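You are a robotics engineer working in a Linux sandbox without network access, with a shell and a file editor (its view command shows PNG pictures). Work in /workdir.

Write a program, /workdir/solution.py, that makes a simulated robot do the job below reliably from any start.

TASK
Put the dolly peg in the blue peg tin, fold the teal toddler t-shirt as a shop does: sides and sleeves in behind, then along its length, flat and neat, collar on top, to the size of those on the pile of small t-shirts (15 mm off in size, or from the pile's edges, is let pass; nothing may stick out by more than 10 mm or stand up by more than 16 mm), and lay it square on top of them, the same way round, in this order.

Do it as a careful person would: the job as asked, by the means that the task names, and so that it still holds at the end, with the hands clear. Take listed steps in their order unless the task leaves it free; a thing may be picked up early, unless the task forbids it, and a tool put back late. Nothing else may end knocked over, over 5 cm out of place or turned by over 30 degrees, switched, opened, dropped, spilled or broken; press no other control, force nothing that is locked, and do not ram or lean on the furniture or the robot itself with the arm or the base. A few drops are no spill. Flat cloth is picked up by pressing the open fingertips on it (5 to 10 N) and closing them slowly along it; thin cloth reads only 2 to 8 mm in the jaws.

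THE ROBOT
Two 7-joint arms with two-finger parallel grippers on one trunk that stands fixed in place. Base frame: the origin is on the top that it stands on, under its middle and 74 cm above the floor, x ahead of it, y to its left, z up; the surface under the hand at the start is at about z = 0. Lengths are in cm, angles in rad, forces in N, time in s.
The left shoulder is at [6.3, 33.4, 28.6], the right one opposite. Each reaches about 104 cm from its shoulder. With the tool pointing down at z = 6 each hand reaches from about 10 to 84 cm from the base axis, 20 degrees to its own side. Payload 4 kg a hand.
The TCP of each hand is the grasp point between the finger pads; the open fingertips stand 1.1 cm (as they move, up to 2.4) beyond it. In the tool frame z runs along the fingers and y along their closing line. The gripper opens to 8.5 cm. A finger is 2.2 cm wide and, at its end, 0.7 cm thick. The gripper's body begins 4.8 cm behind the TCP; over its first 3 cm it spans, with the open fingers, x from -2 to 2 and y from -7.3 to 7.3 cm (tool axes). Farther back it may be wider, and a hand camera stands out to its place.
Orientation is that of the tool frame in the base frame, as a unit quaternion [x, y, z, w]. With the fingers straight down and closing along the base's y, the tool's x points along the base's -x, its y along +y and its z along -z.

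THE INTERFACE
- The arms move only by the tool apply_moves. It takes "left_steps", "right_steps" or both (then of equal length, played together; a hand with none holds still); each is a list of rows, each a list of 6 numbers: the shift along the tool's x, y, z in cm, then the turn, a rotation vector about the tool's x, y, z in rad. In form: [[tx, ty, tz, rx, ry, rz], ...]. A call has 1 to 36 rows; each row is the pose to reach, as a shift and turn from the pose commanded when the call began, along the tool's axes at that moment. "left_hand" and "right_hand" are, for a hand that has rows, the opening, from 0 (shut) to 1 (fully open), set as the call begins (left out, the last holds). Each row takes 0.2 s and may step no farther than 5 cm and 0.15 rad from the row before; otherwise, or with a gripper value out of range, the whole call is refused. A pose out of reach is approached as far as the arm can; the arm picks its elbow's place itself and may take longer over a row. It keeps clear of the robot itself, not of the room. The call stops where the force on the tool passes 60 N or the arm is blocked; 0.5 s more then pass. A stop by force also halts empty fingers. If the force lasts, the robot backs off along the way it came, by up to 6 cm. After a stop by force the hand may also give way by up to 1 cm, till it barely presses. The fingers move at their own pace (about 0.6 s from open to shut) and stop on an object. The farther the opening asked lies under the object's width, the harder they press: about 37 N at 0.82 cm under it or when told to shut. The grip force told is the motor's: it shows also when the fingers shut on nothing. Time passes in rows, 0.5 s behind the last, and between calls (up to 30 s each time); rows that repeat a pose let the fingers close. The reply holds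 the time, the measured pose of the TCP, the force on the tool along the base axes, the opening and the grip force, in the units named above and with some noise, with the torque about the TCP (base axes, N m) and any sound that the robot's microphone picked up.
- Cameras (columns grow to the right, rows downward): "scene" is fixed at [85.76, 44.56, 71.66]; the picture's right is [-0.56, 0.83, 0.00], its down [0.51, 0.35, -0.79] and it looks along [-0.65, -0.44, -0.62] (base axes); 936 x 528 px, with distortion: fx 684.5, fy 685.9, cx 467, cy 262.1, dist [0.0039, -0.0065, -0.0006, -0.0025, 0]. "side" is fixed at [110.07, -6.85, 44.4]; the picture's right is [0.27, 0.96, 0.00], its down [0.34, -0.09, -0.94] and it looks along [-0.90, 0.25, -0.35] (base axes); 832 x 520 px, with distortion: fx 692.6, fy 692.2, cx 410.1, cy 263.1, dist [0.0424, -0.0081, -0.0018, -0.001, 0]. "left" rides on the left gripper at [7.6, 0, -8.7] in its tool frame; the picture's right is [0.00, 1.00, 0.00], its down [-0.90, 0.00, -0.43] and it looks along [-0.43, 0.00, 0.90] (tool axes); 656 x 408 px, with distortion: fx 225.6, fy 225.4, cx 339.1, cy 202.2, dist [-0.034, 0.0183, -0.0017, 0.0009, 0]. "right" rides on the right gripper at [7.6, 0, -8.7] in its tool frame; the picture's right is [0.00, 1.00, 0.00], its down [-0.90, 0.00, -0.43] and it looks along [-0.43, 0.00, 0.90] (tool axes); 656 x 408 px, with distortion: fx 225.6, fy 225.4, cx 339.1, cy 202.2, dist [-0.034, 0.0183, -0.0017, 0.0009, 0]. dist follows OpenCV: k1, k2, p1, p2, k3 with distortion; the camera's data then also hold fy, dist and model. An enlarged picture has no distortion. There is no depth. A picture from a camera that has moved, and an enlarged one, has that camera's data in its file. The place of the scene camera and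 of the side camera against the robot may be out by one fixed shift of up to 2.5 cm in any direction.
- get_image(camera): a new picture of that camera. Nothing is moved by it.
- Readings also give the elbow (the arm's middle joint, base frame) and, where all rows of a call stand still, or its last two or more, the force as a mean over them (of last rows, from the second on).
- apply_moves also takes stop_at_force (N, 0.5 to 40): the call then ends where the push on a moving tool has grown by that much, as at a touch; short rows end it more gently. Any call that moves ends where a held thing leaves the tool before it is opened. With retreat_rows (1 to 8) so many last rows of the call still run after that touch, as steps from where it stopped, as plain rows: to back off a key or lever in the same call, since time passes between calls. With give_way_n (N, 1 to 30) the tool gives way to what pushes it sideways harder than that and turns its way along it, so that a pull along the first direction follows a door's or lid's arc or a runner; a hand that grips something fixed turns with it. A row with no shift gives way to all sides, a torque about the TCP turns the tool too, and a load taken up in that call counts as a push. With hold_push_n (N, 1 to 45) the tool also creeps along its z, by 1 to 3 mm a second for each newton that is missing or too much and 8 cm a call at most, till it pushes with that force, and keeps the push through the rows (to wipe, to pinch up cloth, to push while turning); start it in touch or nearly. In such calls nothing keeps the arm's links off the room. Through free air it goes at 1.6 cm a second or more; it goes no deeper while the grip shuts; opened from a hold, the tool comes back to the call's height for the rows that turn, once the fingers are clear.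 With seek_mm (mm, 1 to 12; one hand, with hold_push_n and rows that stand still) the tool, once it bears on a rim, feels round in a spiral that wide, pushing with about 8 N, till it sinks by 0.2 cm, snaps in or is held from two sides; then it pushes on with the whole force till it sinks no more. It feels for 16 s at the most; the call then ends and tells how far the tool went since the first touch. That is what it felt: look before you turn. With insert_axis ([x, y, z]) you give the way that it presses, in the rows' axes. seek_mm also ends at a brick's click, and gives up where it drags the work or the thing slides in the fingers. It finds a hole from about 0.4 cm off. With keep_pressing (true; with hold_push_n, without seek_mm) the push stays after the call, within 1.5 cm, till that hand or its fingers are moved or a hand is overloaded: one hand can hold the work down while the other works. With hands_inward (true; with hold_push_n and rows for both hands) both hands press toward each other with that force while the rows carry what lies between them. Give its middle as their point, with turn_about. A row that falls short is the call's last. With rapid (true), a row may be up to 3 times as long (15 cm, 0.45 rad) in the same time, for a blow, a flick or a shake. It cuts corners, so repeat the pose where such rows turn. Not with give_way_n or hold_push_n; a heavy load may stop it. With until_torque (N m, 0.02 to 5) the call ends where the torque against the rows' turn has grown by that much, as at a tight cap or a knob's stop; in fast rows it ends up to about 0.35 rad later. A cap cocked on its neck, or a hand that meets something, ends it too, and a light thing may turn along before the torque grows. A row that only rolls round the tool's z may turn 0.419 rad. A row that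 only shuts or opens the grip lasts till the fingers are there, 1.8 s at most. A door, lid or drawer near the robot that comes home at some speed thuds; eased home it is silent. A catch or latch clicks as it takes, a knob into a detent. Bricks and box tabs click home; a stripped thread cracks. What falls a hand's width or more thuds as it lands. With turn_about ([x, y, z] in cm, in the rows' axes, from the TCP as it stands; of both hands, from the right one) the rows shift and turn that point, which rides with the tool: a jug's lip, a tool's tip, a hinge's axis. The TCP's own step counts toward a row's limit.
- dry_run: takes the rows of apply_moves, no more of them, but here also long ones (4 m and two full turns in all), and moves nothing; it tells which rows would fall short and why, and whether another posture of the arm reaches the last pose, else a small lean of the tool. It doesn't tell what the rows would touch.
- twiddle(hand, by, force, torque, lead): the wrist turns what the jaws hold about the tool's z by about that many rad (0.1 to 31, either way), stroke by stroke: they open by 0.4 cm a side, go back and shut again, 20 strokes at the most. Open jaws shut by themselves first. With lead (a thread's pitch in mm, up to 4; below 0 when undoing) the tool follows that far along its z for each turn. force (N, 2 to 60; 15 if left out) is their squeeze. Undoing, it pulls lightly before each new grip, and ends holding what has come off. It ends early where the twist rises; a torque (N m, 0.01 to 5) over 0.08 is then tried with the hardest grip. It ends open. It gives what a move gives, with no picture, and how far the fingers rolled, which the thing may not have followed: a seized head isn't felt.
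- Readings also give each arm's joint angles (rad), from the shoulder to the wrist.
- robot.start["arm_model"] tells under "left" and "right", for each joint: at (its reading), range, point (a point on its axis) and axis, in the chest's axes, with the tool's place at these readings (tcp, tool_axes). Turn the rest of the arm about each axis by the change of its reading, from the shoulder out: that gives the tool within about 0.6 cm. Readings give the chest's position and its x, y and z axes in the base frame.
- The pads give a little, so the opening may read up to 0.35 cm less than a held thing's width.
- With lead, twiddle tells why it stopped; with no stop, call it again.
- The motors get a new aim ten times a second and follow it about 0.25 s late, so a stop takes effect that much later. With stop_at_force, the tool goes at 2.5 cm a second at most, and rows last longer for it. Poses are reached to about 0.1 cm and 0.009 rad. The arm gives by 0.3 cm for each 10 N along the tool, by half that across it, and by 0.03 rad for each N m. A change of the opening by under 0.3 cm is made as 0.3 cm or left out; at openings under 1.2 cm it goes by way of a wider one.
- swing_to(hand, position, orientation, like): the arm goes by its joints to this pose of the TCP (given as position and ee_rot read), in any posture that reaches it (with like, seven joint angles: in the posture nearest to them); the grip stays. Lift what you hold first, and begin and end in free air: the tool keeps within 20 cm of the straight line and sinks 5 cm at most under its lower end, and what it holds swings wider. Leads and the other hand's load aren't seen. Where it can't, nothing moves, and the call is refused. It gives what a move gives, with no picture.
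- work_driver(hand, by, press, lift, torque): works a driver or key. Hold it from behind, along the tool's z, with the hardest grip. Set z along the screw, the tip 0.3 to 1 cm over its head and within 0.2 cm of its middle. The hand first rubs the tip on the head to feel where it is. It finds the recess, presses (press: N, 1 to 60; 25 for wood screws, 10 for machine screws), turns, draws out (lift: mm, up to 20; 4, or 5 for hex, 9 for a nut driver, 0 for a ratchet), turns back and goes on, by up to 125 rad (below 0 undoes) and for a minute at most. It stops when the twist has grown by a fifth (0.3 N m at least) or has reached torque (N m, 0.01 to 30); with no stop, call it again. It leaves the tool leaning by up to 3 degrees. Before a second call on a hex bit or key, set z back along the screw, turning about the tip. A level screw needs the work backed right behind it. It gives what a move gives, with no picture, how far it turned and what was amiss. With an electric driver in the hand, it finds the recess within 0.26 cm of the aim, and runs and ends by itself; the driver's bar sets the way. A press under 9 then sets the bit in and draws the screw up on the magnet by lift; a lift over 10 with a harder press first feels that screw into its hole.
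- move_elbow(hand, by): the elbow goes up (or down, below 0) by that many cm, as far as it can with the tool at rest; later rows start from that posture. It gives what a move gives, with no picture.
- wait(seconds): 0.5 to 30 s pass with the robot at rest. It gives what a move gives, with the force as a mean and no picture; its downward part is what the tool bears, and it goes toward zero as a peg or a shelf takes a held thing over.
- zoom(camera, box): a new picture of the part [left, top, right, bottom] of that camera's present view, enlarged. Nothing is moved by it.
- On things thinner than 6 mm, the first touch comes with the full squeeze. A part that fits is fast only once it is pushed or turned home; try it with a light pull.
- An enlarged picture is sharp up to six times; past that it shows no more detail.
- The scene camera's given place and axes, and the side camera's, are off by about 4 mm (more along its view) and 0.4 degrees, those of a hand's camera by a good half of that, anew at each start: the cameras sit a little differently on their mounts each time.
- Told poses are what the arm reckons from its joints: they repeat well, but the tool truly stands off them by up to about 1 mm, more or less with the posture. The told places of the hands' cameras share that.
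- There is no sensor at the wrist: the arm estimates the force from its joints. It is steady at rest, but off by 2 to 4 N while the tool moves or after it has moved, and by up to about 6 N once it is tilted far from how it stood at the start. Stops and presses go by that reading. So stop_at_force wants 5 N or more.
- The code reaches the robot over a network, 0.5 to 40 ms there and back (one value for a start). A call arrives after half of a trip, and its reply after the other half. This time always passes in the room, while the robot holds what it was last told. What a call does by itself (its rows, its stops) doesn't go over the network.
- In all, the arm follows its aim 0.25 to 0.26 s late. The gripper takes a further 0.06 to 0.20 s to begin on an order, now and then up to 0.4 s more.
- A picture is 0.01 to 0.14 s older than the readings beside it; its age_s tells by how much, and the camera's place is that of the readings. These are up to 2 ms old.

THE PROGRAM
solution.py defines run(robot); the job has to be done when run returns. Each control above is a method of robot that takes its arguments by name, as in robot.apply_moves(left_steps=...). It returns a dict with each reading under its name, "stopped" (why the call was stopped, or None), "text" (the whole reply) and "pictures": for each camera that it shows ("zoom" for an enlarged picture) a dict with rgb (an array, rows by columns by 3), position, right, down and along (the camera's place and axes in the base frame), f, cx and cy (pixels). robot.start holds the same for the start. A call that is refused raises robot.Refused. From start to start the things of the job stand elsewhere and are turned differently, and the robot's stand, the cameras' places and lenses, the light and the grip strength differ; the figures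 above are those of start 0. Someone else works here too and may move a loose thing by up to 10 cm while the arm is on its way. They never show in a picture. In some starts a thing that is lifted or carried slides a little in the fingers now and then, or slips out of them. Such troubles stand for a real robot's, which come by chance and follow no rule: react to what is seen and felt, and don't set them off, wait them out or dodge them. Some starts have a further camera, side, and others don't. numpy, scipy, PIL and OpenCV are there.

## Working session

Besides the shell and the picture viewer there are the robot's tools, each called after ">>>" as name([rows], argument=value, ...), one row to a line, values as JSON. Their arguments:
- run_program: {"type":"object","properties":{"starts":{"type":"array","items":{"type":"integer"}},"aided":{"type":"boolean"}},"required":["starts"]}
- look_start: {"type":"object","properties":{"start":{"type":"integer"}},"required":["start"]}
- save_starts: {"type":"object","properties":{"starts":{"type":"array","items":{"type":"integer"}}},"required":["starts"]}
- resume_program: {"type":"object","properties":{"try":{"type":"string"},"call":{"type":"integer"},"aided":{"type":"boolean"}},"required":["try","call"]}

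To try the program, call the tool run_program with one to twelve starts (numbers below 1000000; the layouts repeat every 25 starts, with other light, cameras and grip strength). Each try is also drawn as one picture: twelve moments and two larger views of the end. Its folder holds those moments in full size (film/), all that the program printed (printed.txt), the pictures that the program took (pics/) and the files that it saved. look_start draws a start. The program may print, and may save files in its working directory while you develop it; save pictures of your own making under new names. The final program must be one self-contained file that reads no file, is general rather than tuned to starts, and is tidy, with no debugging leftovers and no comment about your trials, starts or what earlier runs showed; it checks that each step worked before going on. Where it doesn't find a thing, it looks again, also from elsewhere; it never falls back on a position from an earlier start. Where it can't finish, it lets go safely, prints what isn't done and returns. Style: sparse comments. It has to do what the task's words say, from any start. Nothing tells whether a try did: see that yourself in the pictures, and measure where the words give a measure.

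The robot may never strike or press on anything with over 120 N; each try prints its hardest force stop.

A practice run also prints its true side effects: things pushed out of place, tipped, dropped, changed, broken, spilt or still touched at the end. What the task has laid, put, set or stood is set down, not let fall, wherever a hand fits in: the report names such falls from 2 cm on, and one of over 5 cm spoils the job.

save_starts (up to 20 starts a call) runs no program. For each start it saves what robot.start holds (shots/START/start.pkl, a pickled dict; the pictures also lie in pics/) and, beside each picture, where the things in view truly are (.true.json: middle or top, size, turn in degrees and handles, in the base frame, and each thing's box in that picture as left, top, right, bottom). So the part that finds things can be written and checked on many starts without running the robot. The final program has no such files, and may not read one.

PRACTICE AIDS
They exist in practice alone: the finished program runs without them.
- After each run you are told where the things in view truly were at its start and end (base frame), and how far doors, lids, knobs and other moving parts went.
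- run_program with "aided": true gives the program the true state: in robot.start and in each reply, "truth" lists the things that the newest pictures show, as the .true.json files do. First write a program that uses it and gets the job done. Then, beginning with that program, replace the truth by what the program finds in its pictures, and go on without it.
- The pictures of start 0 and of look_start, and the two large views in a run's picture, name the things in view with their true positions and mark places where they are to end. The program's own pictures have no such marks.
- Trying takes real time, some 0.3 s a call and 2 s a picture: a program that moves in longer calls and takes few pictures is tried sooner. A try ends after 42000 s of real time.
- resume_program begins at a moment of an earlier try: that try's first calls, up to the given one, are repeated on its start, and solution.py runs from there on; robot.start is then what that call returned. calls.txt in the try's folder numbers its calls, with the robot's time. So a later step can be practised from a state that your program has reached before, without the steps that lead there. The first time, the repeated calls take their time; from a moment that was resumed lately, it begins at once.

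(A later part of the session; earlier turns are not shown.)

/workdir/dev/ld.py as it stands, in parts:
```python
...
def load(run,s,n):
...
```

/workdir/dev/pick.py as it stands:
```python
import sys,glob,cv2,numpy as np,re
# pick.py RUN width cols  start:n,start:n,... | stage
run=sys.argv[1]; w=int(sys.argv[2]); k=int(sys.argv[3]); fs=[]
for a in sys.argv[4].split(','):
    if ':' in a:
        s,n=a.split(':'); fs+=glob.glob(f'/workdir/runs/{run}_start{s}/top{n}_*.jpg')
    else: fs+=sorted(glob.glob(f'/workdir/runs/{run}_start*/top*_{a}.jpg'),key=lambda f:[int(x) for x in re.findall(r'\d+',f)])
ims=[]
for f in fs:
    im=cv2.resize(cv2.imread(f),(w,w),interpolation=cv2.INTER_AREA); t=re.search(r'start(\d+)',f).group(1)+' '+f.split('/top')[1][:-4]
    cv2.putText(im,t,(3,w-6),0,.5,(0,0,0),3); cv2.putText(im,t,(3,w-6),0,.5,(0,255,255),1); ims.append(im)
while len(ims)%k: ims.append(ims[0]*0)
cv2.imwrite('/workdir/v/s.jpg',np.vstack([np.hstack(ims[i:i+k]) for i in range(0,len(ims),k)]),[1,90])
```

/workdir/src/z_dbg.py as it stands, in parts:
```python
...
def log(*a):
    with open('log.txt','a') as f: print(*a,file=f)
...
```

View /workdir/v/s.jpg

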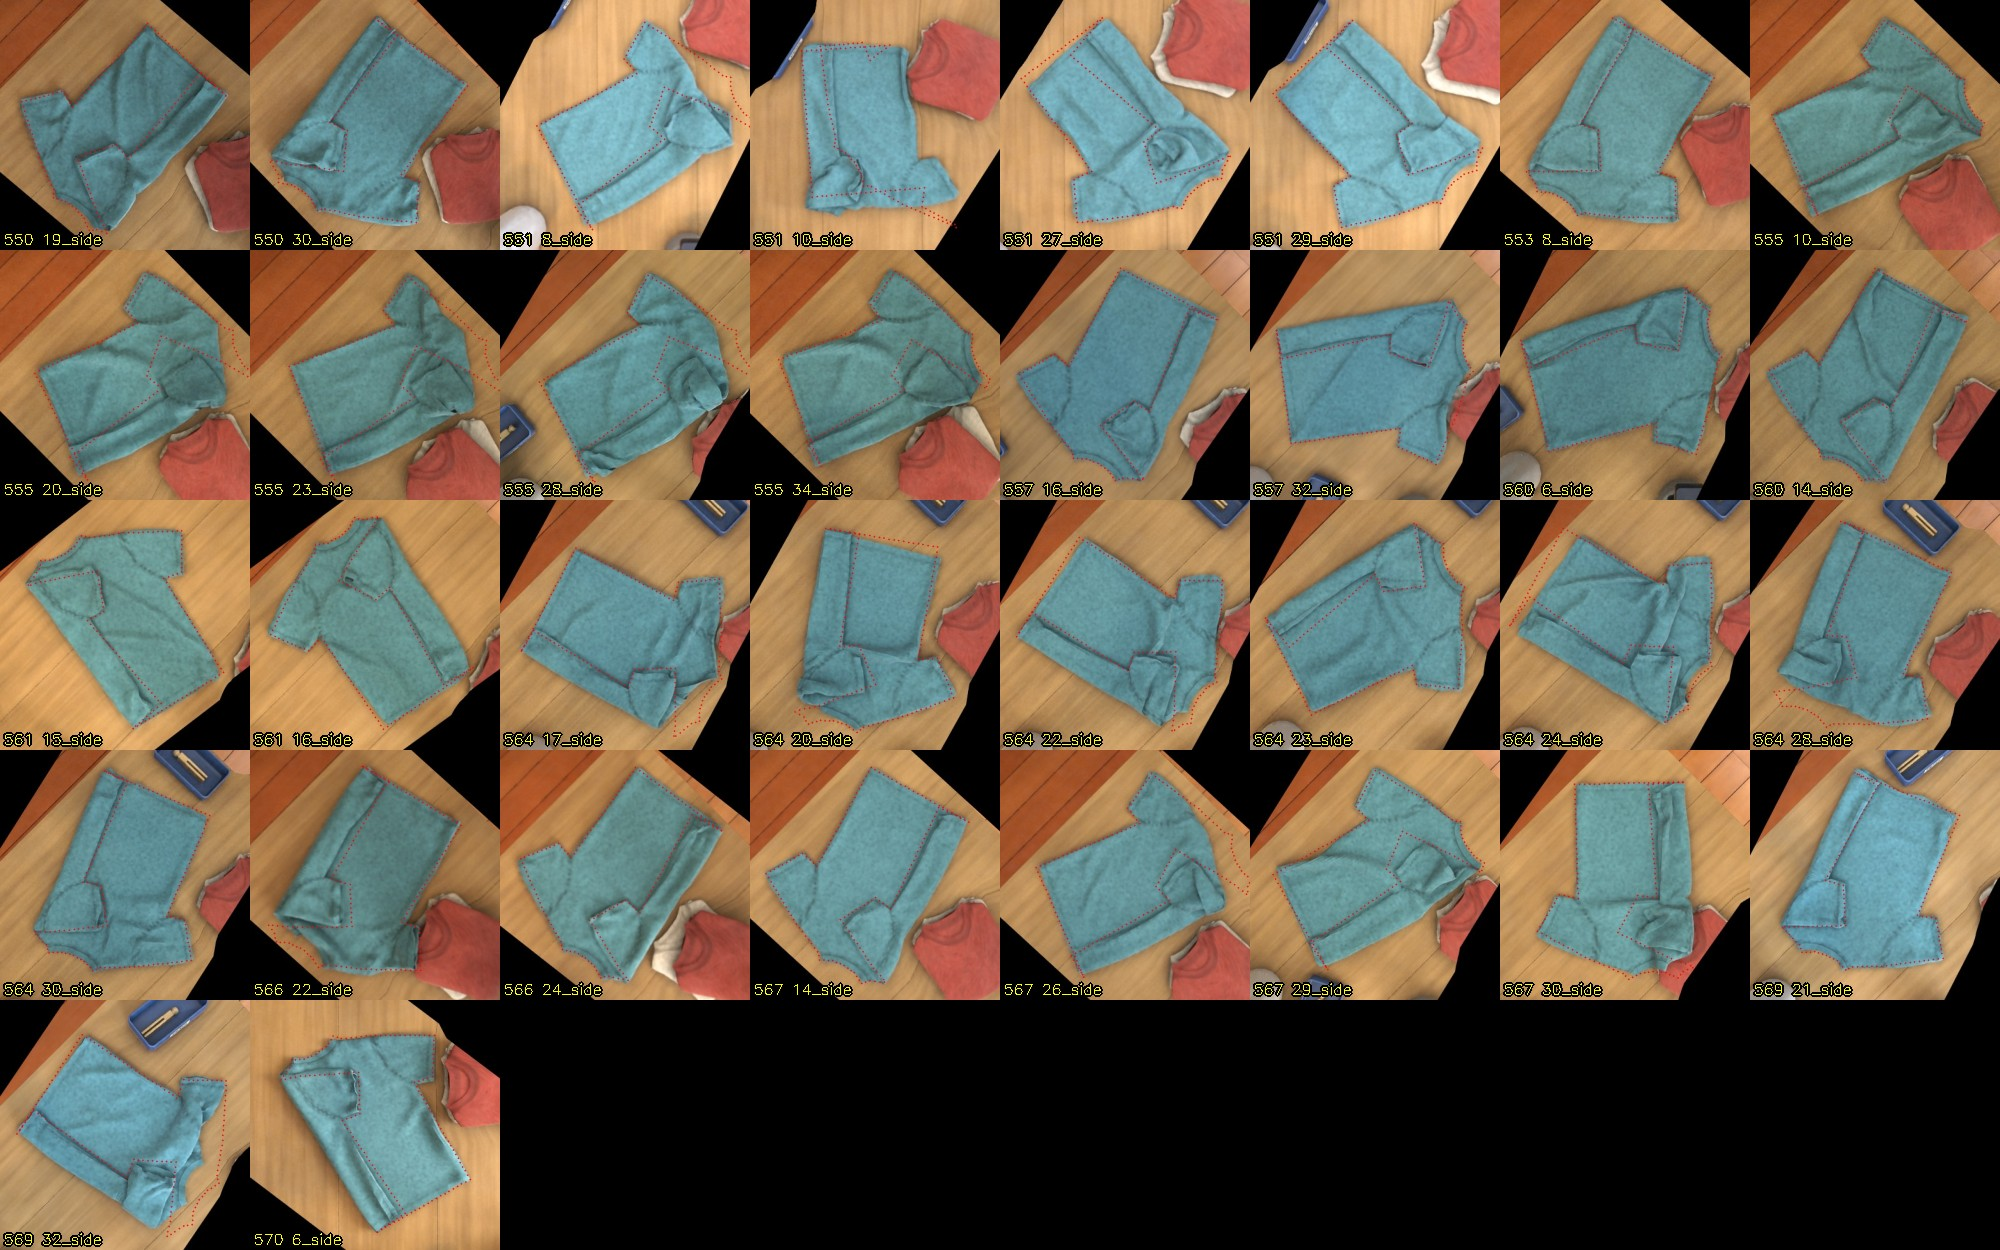

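```bash
cd /workdir; cat dev/rel.py; python3 - <<'E'
import pickle,numpy as np,cv2,glob
ims=[]
for s in (567,557,550,566):
    row=[]
    for k in (3,2,1,0):
        try: c,h,o=pickle.load(open(f'runs/037_start{s}/relief{k}.pkl','rb'))
        except Exception: h=o=np.zeros((280,280))
        im=cv2.applyColorMap(np.clip((np.nan_to_num(h)-3)/8*255,0,255).astype(np.uint8),cv2.COLORMAP_JET); im[np.isnan(h)]=0
        if o.max()>0:
            i,j=np.unravel_index(o.argmax(),o.shape); cv2.circle(im,(int(j),int(i)),12,(255,255,255),1)
        cv2.putText(im,f'{s} {k} {o.max():.1f}',(3,14),0,.5,(255,255,255),1); row.append(im)
    f=sorted(glob.glob(f'runs/037_start{s}/top*_stacked.jpg'))[0]; row.append(cv2.resize(cv2.imread(f),(280,280)))
    ims.append(np.hstack(row))
cv2.imwrite('v/s.jpg',np.vstack(ims))
E
grep -n "pat \|thickness" runs/037_start567/log.txt runs/037_start557/log.txt runs/037_start550/log.txt runs/037_start566/log.txt runs/037_start570/log.txt| cut -c10-100
```

```text
import sys,glob,pickle,cv2,numpy as np,re
rows=[]
for d in sorted(glob.glob(f'/workdir/runs/{sys.argv[1]}_start*')):
    fs=sorted(glob.glob(d+'/relief*.pkl'),key=lambda f:__import__('os').path.getmtime(f))
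    if not fs or len(sys.argv)>2 and d.split('start')[1] not in sys.argv[2].split(','): continue
    r=[]
    for f in fs[:7]:
        c,h,o=pickle.load(open(f,'rb'))[:3]; im=cv2.applyColorMap(np.clip((np.nan_to_num(h)-4.1)/4.5*255,0,255).astype(np.uint8),cv2.COLORMAP_TURBO); im[np.isnan(h)]=0
        im=cv2.resize(im,(280,280)); cv2.putText(im,d.split('start')[1]+f' {o.max():.1f}',(3,14),0,.5,(255,255,255),1); r.append(im)
    rows.append(np.hstack((r+[r[0]*0]*7)[:7]))
cv2.imwrite('/workdir/v/s.jpg',np.vstack(rows),[1,88])
start567/log.txt:282:        thickness 6.6 median 2.2
start567/log.txt:283:   pat True 8 7.4
start567/log.txt:284:        thickness 6.7 median 1.7
start567/log.txt:285:   pat True 8 7.0
start567/log.txt:286:        thickness 6.6 median 1.6
start567/log.txt:287:   pat True 5 6.8
start567/log.txt:288:        thickness 6.6 median 1.5
start557/log.txt:298:        thickness 3.2 median 2.1
start557/log.txt:299:   pat True 8 7.2
start557/log.txt:300:        thickness 2.9 median 1.9
start557/log.txt:301:   pat True 8 7.1
start557/log.txt:302:        thickness 2.7 median 1.8
start557/log.txt:305:   pat True 8 7.1
start557/log.txt:306:        thickness 7.0 median 1.8
start557/log.txt:543:        thickness 3.0 median 1.9
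start557/log.txt:544:   pat True 8 6.9
start557/log.txt:545:        thickness 2.3 median 1.6
start550/log.txt:505:        thickness 3.3 median 1.9
start550/log.txt:506:   pat True 8 7.2
start550/log.txt:507:        thickness 2.8 median 1.9
start550/log.txt:508:   pat True 8 7.1
start550/log.txt:509:        thickness 2.8 median 1.9
start550/log.txt:510:   pat True 8 7.1
start550/log.txt:511:        thickness 2.6 median 1.8
start566/log.txt:436:        thickness 3.4 median 2.4
start566/log.txt:437:   pat True 8 7.3
start566/log.txt:438:        thickness 2.8 median 2.0
start566/log.txt:439:   pat True 8 6.9
start566/log.txt:440:        thickness 2.6 median 1.8
start566/log.txt:441:   pat True 8 6.9
start566/log.txt:442:        thickness 2.7 median 2.1
start570/log.txt:142:        thickness 3.4 median 2.3
start570/log.txt:143:   pat True 8 7.0
start570/log.txt:144:        thickness 2.9 median 2.1
start570/log.txt:145:   pat True 8 7.0
start570/log.txt:146:        thickness 2.7 median 2.0
start570/log.txt:147:   pat True 8 6.9
start570/log.txt:148:        thickness 2.7 median 2.0
```

View /workdir/v/s.jpg

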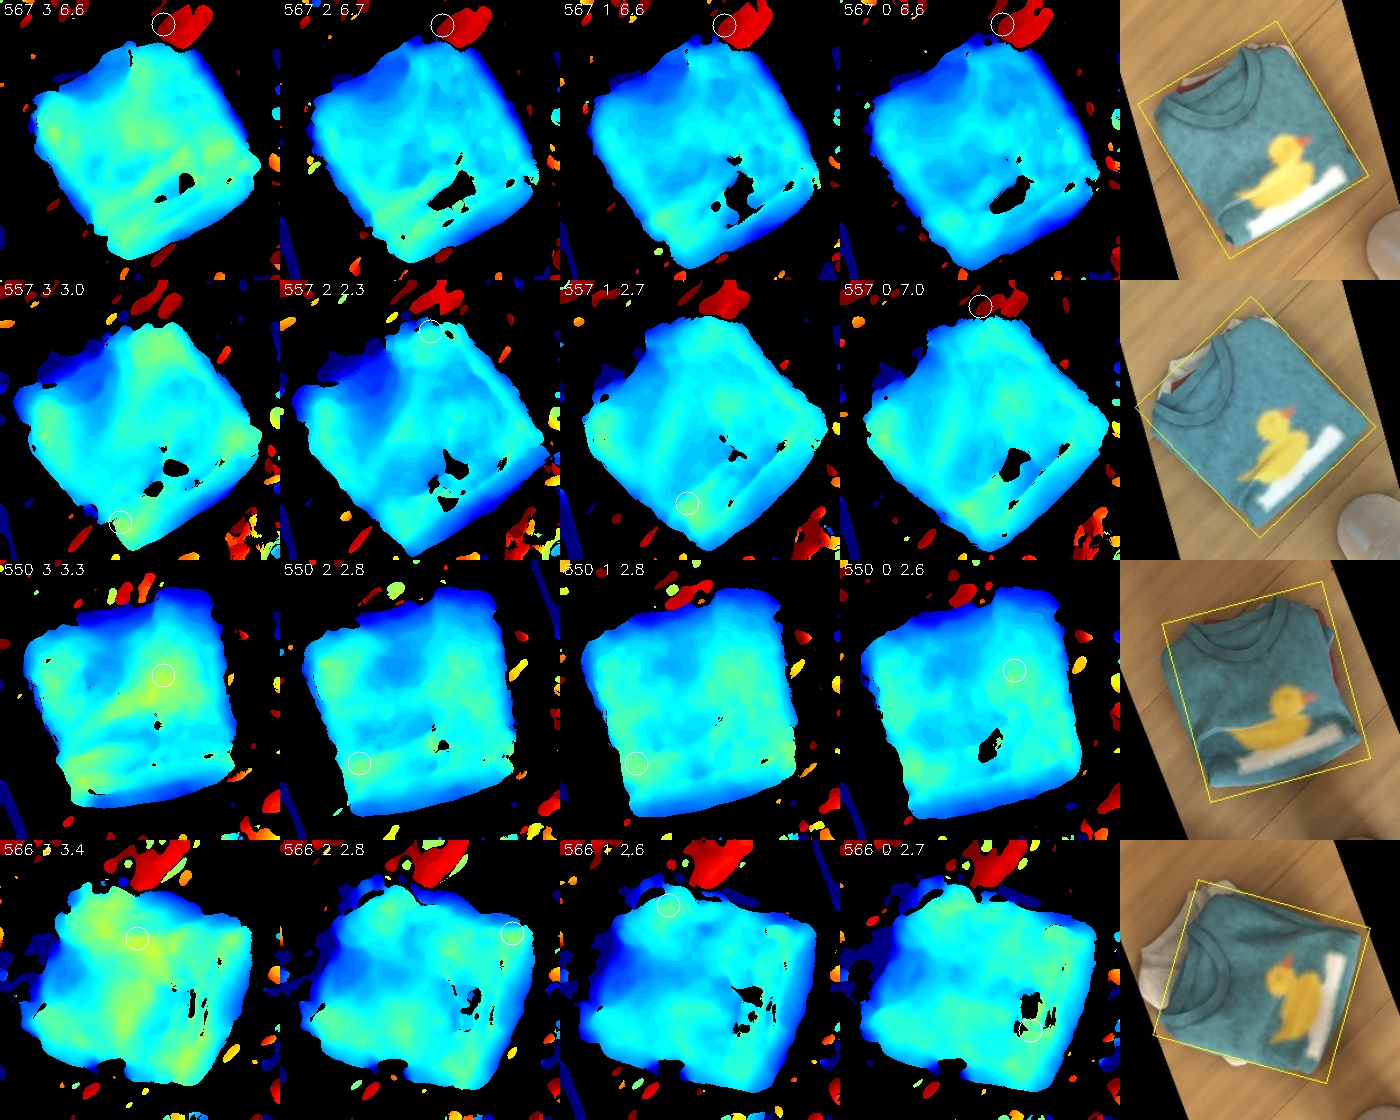

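```bash
cd /workdir; grep -n "tin\|CANNOT\|swing\|short" runs/037_start553/log.txt | grep -v "^.*->" | cut -c1-260 | tail -24; for s in 550 551 555 557 560 561 564 566 567 569 570; do echo $s; grep "^        tin [0-9]" runs/037_start$s/log.txt | cut -c9-150; done
```

```text
2:tin [48.65, 13.42] 122.1 [8.2, 15.1] true [48.9, 13.3, 1.8] -58.0 [15.0, 8.0, 3.5]
8:tin [48.64, 13.43] 122.1 [8.2, 15.1] true [48.9, 13.3, 1.8] -58.0 [15.0, 8.0, 3.5]
9:in tin True
16:        tin crowding [29.8, 16.2] 207.5
17:tin [48.63, 13.44] 122.5 [8.1, 15.1] true [48.9, 13.3, 1.8] -58.0 [15.0, 8.0, 3.5]
18:in tin True
19:        tin 208.2 5127 ((0,), 15.6, [9.68, 51.02, 2.76, 4.25, -0.13, -0.27], 2.8)
20:[  105r  88.3s] tin gripped  | l [51.6, 16.0, 4.6] w0.29 g37.6 F[-0.1, -2.5, 3.0] | r [45.9, -51.0, 28.5] w8.48 g0.0 F[0.7, 1.2, 0.4]
24:[  116r  95.0s] tin down {'name': 'blue peg tin', 'centre': [5.9, 51.6, 1.8], 'size': [15.0, 8.0, 3.5], 'yaw': -116.0, 'tilt': 0, 'foot_top_z': [0.0, 3.5]} STOP  | l [10.1, 51.5, 5.1] w0.29 g37.9 F[-0.6, -3.4, -0.6] | r [45.9, -51.0, 28.5] w8.48 g0.1 F[0.8,
26:tin [5.7, 51.33] 63.2 [8.3, 15.2] true [5.8, 51.6, 1.8] -116.0 [15.0, 8.0, 3.5]
27:in tin True
28:        tin 1.8 0 []
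95:   CANNOT right hand would fall short: row 15 (row 15: the arm would meet the robot's body; short by 1.0 cm and 0.017 rad; no clear posture reaches the last pose from here; it does with the tool turned by [0.244, 0.087, 0.0] rad about the base axes) {'right
96:   CANNOT right hand would fall short: row 15 (row 15: the arm would meet the robot's body; short by 1.3 cm and 0.017 rad; no clear posture reaches the last pose from here; it does with the tool turned by [0.105, 0.227, 0.017] rad about the base axes) {'rig
166:tin [5.7, 51.34] 63.4 [8.3, 15.2] true [5.8, 51.6, 1.8] -116.0 [15.0, 8.0, 3.5]
167:in tin True
168:        tin 33254.1 0 []
169:   swing left [46.0, 51.0, 26.0, 3.6, 0.0, 0.0] True
170:   swing right [46.0, -51.0, 26.0, 2.7, 0.0, 0.0] True
171:tin [5.62, 51.36] 63.4 [8.2, 15.2] true [5.8, 51.6, 1.8] -116.0 [15.0, 8.0, 3.5]
172:in tin True
173:        tin 33335.1 0 []
550
tin 429.3 8243 ((0,), 14.0, [-2.52, -16.46, 2.6, 4.06, 0.0, 0.0], 2.6)
tin 1.6 0 []
tin 27914.7 1024 ((0,), 12.8, [43.99, 15.33, 2.6, 2.84, 0.0, 0.0], 2.6)
tin 57.5 11905 ((1,), 7.8, [43.99, 15.33, 2.6, 2.84, 0.0, 0.0], 2.6)
tin 0.4 0 []
551
tin 153.6 8129 ((0,), 24.5, [52.96, 23.8, 2.6, 2.59, 0.0, 0.0], 2.6)
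tin 15.6 6434 ((0,), 23.5, [56.87, 30.14, 2.6, 2.59, 0.0, 0.0], 2.6)
tin 1269.4 6433 ((0,), 8.5, [45.97, 25.39, 2.6, 3.25, 0.0, 0.0], 2.6)
tin 0.7 0 []
555
tin 621.8 6902 ((1,), 14.7, [22.07, 33.59, 2.6, 3.84, 0.0, 0.0], 2.6)
tin 1.6 0 []
tin 26756.8 1210 ((1,), 15.4, [48.22, -1.44, 2.9, 5.59, -0.42, 0.35], 2.9)
tin 4.6 0 []
557
tin 570.9 5233 ((1,), 14.0, [21.12, 40.32, 2.76, 5.29, -0.16, 0.25], 2.8)
tin 2.1 0 []
tin 15287.6 1303 ((1,), 12.9, [48.52, 3.81, 2.6, 3.79, 0.0, 0.0], 2.6)
tin 1.0 0 []
tin 543.9 3060 ((1,), 13.7, [-1.21, 16.72, 2.6, 2.75, 0.0, 0.0], 2.6)
tin 2.1 0 []
tin 20490.2 1413 ((1,), 11.6, [40.92, 7.39, 2.6, 2.22, 0.0, 0.0], 2.6)
tin 4.5 0 []
560
tin 407.4 4949 ((1,), 15.6, [20.99, 35.05, 2.6, 3.79, 0.0, 0.0], 2.6)
tin 2.3 0 []
tin 25028.4 399 ((0,), 17.2, [54.28, -2.07, 2.9, 3.9, -0.4, -0.38], 2.9)
tin 6.7 0 []
561
tin 251.4 5012 ((1,), 15.6, [16.11, 19.88, 2.6, 3.61, 0.0, 0.0], 2.6)
tin 3.2 0 []
tin 29119.4 2899 ((1,), 76.2, [46.56, -22.18, 2.6, 2.75, 0.0, 0.0], 8.9)
tin 0.5 0 []
564
tin 178.7 6703 ((1,), 13.4, [56.59, -0.74, 2.6, 3.96, 0.0, 0.0], 2.6)
tin 4.5 0 []
tin 2833.4 6841 ((1,), 8.9, [48.98, 10.51, 2.6, 2.93, 0.0, 0.0], 2.6)
tin 1.0 0 []
566
tin 327.2 2976 ((0,), 15.5, [16.15, 48.43, 2.76, 4.03, -0.19, -0.23], 2.8)
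tin 0.3 0 []
tin 38966.5 644 ((0,), 15.5, [50.89, 15.09, 2.76, 3.46, -0.28, -0.09], 2.8)
tin 1.4 0 []
567
tin 716.1 5631 ((1,), 14.2, [14.83, 38.06, 2.76, 2.37, -0.22, 0.21], 2.8)
tin 1.4 0 []
tin 20177.0 1951 ((1,), 12.9, [37.45, 1.37, 2.76, 2.01, -0.13, 0.27], 2.8)
tin 1.6 0 []
tin 716.0 3496 ((1,), 13.0, [-1.07, 18.41, 2.6, 5.96, 0.0, 0.0], 2.6)
tin 1.3 0 []
tin 20913.9 358 ((1,), 108.3, [37.64, 9.32, 2.6, 6.74, 0.0, 0.0], 12.1)
tin 15532.9 1921 ((1,), 107.3, [44.01, -3.69, 2.6, 3.6, 0.0, 0.0], 12.1)
tin 1.0 0 []
569
570
tin 657.7 4279 ((1,), 75.3, [58.44, -32.25, 2.6, 4.05, 0.0, 0.0], 8.9)
tin 0.2 0 []
tin 26020.5 4066 ((1,), 107.8, [41.52, 15.27, 2.6, 3.12, 0.0, 0.0], 12.1)
tin 7.8 0 []
```

```bash
cd /workdir; cat > dev/fin.py <<'E'
import sys,glob,pickle,re,numpy as np,math
for run in sys.argv[1].split(','):
  for d in sorted(glob.glob(f'/workdir/runs/{run}_start*')):
    L=open(d+'/log.txt').read()
    for f in sorted(glob.glob(d+'/top*_stacked.jpg')+glob.glob(d+'/top*_pressed.jpg'),key=lambda f:int(re.search(r'top(\d+)',f).group(1))):
        n=re.search(r'top(\d+)',f).group(1); v=pickle.load(open(f'{d}/view{n}.pkl','rb')); T={t['name']:t for t in v['truth'] or []}
        blk=L[L.index(f'SEE {n} '):][:1200]; m=re.search(r'block (\[.*?\]) ([-\d.]+) size (\[.*?\]) ragged ([\d.]+)',blk); c=np.array(eval(re.search(r'vs pile (\[\[.*\]\])',blk).group(1)))
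        s=f"{d[-3:]} {n:>2} {v['stage'][:5]} me {m.group(3)} r{m.group(4)} off {c.mean(0).round(1).tolist()} max {np.abs(c).max()}"
        t,r,k=T.get('teal toddler t-shirt'),T.get('folded red t-shirt'),T.get('folded cream t-shirt')
        if '-v' in sys.argv: print(t); sys.exit()
        if t and r:
            a=math.radians(r['yaw']); loc=lambda p:(np.array([[math.cos(a),math.sin(a)],[-math.sin(a),math.cos(a)]])@(np.array(p[:2])-r['centre'][:2])).round(1).tolist()
            s+=f" | blk {loc(eval(m.group(1)))} da {(float(m.group(2))-r['yaw']-90+180)%360-180:.0f} tee {loc(t['centre'])} {t['size']} yaw {(t['yaw']-r['yaw']+45)%90-45:.0f} top {t['top_z']}"
            if k: s+=f" cream {loc(k['centre'])} {k['yaw']-r['yaw']:.0f}"
        print(s.replace(', ',','))
E
python3 dev/fin.py 037 -v; python3 dev/fin.py 035,037
```

```text
{'name': 'teal toddler t-shirt', 'centre': [26.5, -21.3, 5.6], 'corners': [[17.8, -15.7, 6.5], [22.6, -31.5, 7.2], [37.2, -25.8, 4.6], [32.3, -10.5, 5.3]], 'top_z': 8.1, 'own_corners': [[32.9, -10.9, 4.0], [36.6, -24.4, 4.7], [28.0, -15.8, 6.1], [29.5, -23.6, 4.9]], 'lies_open': 0.27, 'neck': [35.9, -18.3, 4.2]}Traceback (most recent call last):
  File "/workdir/dev/fin.py", line 13, in <module>
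    s+=f" | blk {loc(eval(m.group(1)))} da {(float(m.group(2))-r['yaw']-90+180)%360-180:.0f} tee {loc(t['centre'])} {t['size']} yaw {(t['yaw']-r['yaw']+45)%90-45:.0f} top {t['top_z']}"
                                                                                                                     ~^^^^^^^^
KeyError: 'size'
```

```bash
cd /workdir; python3 - <<'E'
s=open('dev/fin.py').read()
s=s.replace("""{t['size']} yaw {(t['yaw']-r['yaw']+45)%90-45:.0f}""","""{sorted(map(loc,t['corners']),key=lambda p:math.atan2(p[1],p[0]))}""")
open('dev/fin.py','w').write(s)
E
python3 dev/fin.py 035,037
```

```text
475 14 stack me [17.1,19.0] r0.5 off [-0.2,1.0] max 1.7 | blk [0.1,1.0] da -1 tee [-0.1,-0.4] [[-7.7,-7.6],[7.8,-7.5],[7.8,8.8],[-8.4,9.0]] top 8.4
475 15 press me [17.3,20.3] r0.3 off [-0.2,0.8] max 1.2 | blk [0.2,0.8] da -2 tee [0.0,-0.4] [[-7.9,-8.6],[7.9,-9.2],[7.9,9.5],[-8.2,9.4]] top 6.9
486 12 stack me [18.7,18.3] r0.8 off [-0.2,-0.6] max 1.9
550 22 stack me [17.1,18.8] r1.3 off [-0.9,0.1] max 2.0 | blk [-0.7,-0.0] da 5 tee [-0.5,-1.3] [[-8.1,-8.4],[8.4,-7.6],[6.4,8.0],[-9.6,6.9]] top 8.1 cream [-0.7,-0.2] 7
550 33 stack me [17.2,19.1] r0.9 off [-0.5,0.4] max 1.5 | blk [-0.4,0.3] da 5 tee [-0.5,-1.0] [[-7.4,-9.0],[8.2,-7.9],[8.1,8.6],[-9.8,7.3]] top 7.9 cream [-0.7,-0.3] 7
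550 34 press me [17.6,19.7] r0.8 off [-0.4,0.1] max 1.3 | blk [-0.3,0.0] da 5 tee [-0.5,-1.1] [[-8.1,-9.7],[8.4,-8.3],[8.0,8.9],[-9.9,7.2]] top 7.1 cream [-0.7,-0.3] 7
551 32 stack me [17.7,19.6] r0.2 off [-0.2,0.1] max 0.3
551 33 press me [17.8,20.2] r0.2 off [-0.2,-0.0] max 0.3
553 11 stack me [16.4,19.0] r1.0 off [-0.2,-0.4] max 1.0
555 37 stack me [17.1,19.4] r0.9 off [-0.6,-1.2] max 2.0
557 19 stack me [17.4,19.3] r0.5 off [-0.3,-0.1] max 0.9
557 35 stack me [17.8,19.4] r0.9 off [-0.5,-0.1] max 1.2
557 36 press me [17.9,19.5] r0.8 off [-0.6,-0.3] max 1.1
560 17 stack me [18.4,19.7] r0.2 off [-0.2,-0.0] max 0.8
560 18 press me [18.5,19.9] r0.3 off [-0.2,-0.0] max 0.9
561 19 stack me [21.0,19.3] r0.8 off [-0.4,-0.4] max 2.2
561 20 stack me [21.0,19.3] r0.8 off [-0.4,-0.4] max 2.3
561 21 stack me [21.1,19.3] r0.8 off [-0.8,-0.4] max 3.1
564 33 stack me [16.8,18.9] r0.4 off [-0.8,-0.2] max 2.0
564 34 stack me [17.9,19.1] r0.7 off [-0.4,0.8] max 1.6
564 35 press me [18.0,19.2] r0.5 off [-0.4,0.6] max 1.3
566 27 stack me [17.3,19.7] r0.4 off [-0.4,0.4] max 0.8
566 28 press me [17.4,20.0] r0.4 off [-0.5,0.2] max 0.9
567 17 stack me [16.9,18.5] r0.4 off [0.1,-0.0] max 1.0
569 24 stack me [16.9,18.9] r1.6 off [-0.1,-1.5] max 2.5
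570  9 stack me [18.0,19.5] r0.9 off [0.0,0.2] max 0.9
570 10 press me [18.1,19.4] r0.9 off [-0.0,0.2] max 0.8
```

```bash
cd /workdir; python3 dev/pick.py 037 330 6 pressed,stacked
```

```text
(no output)
```

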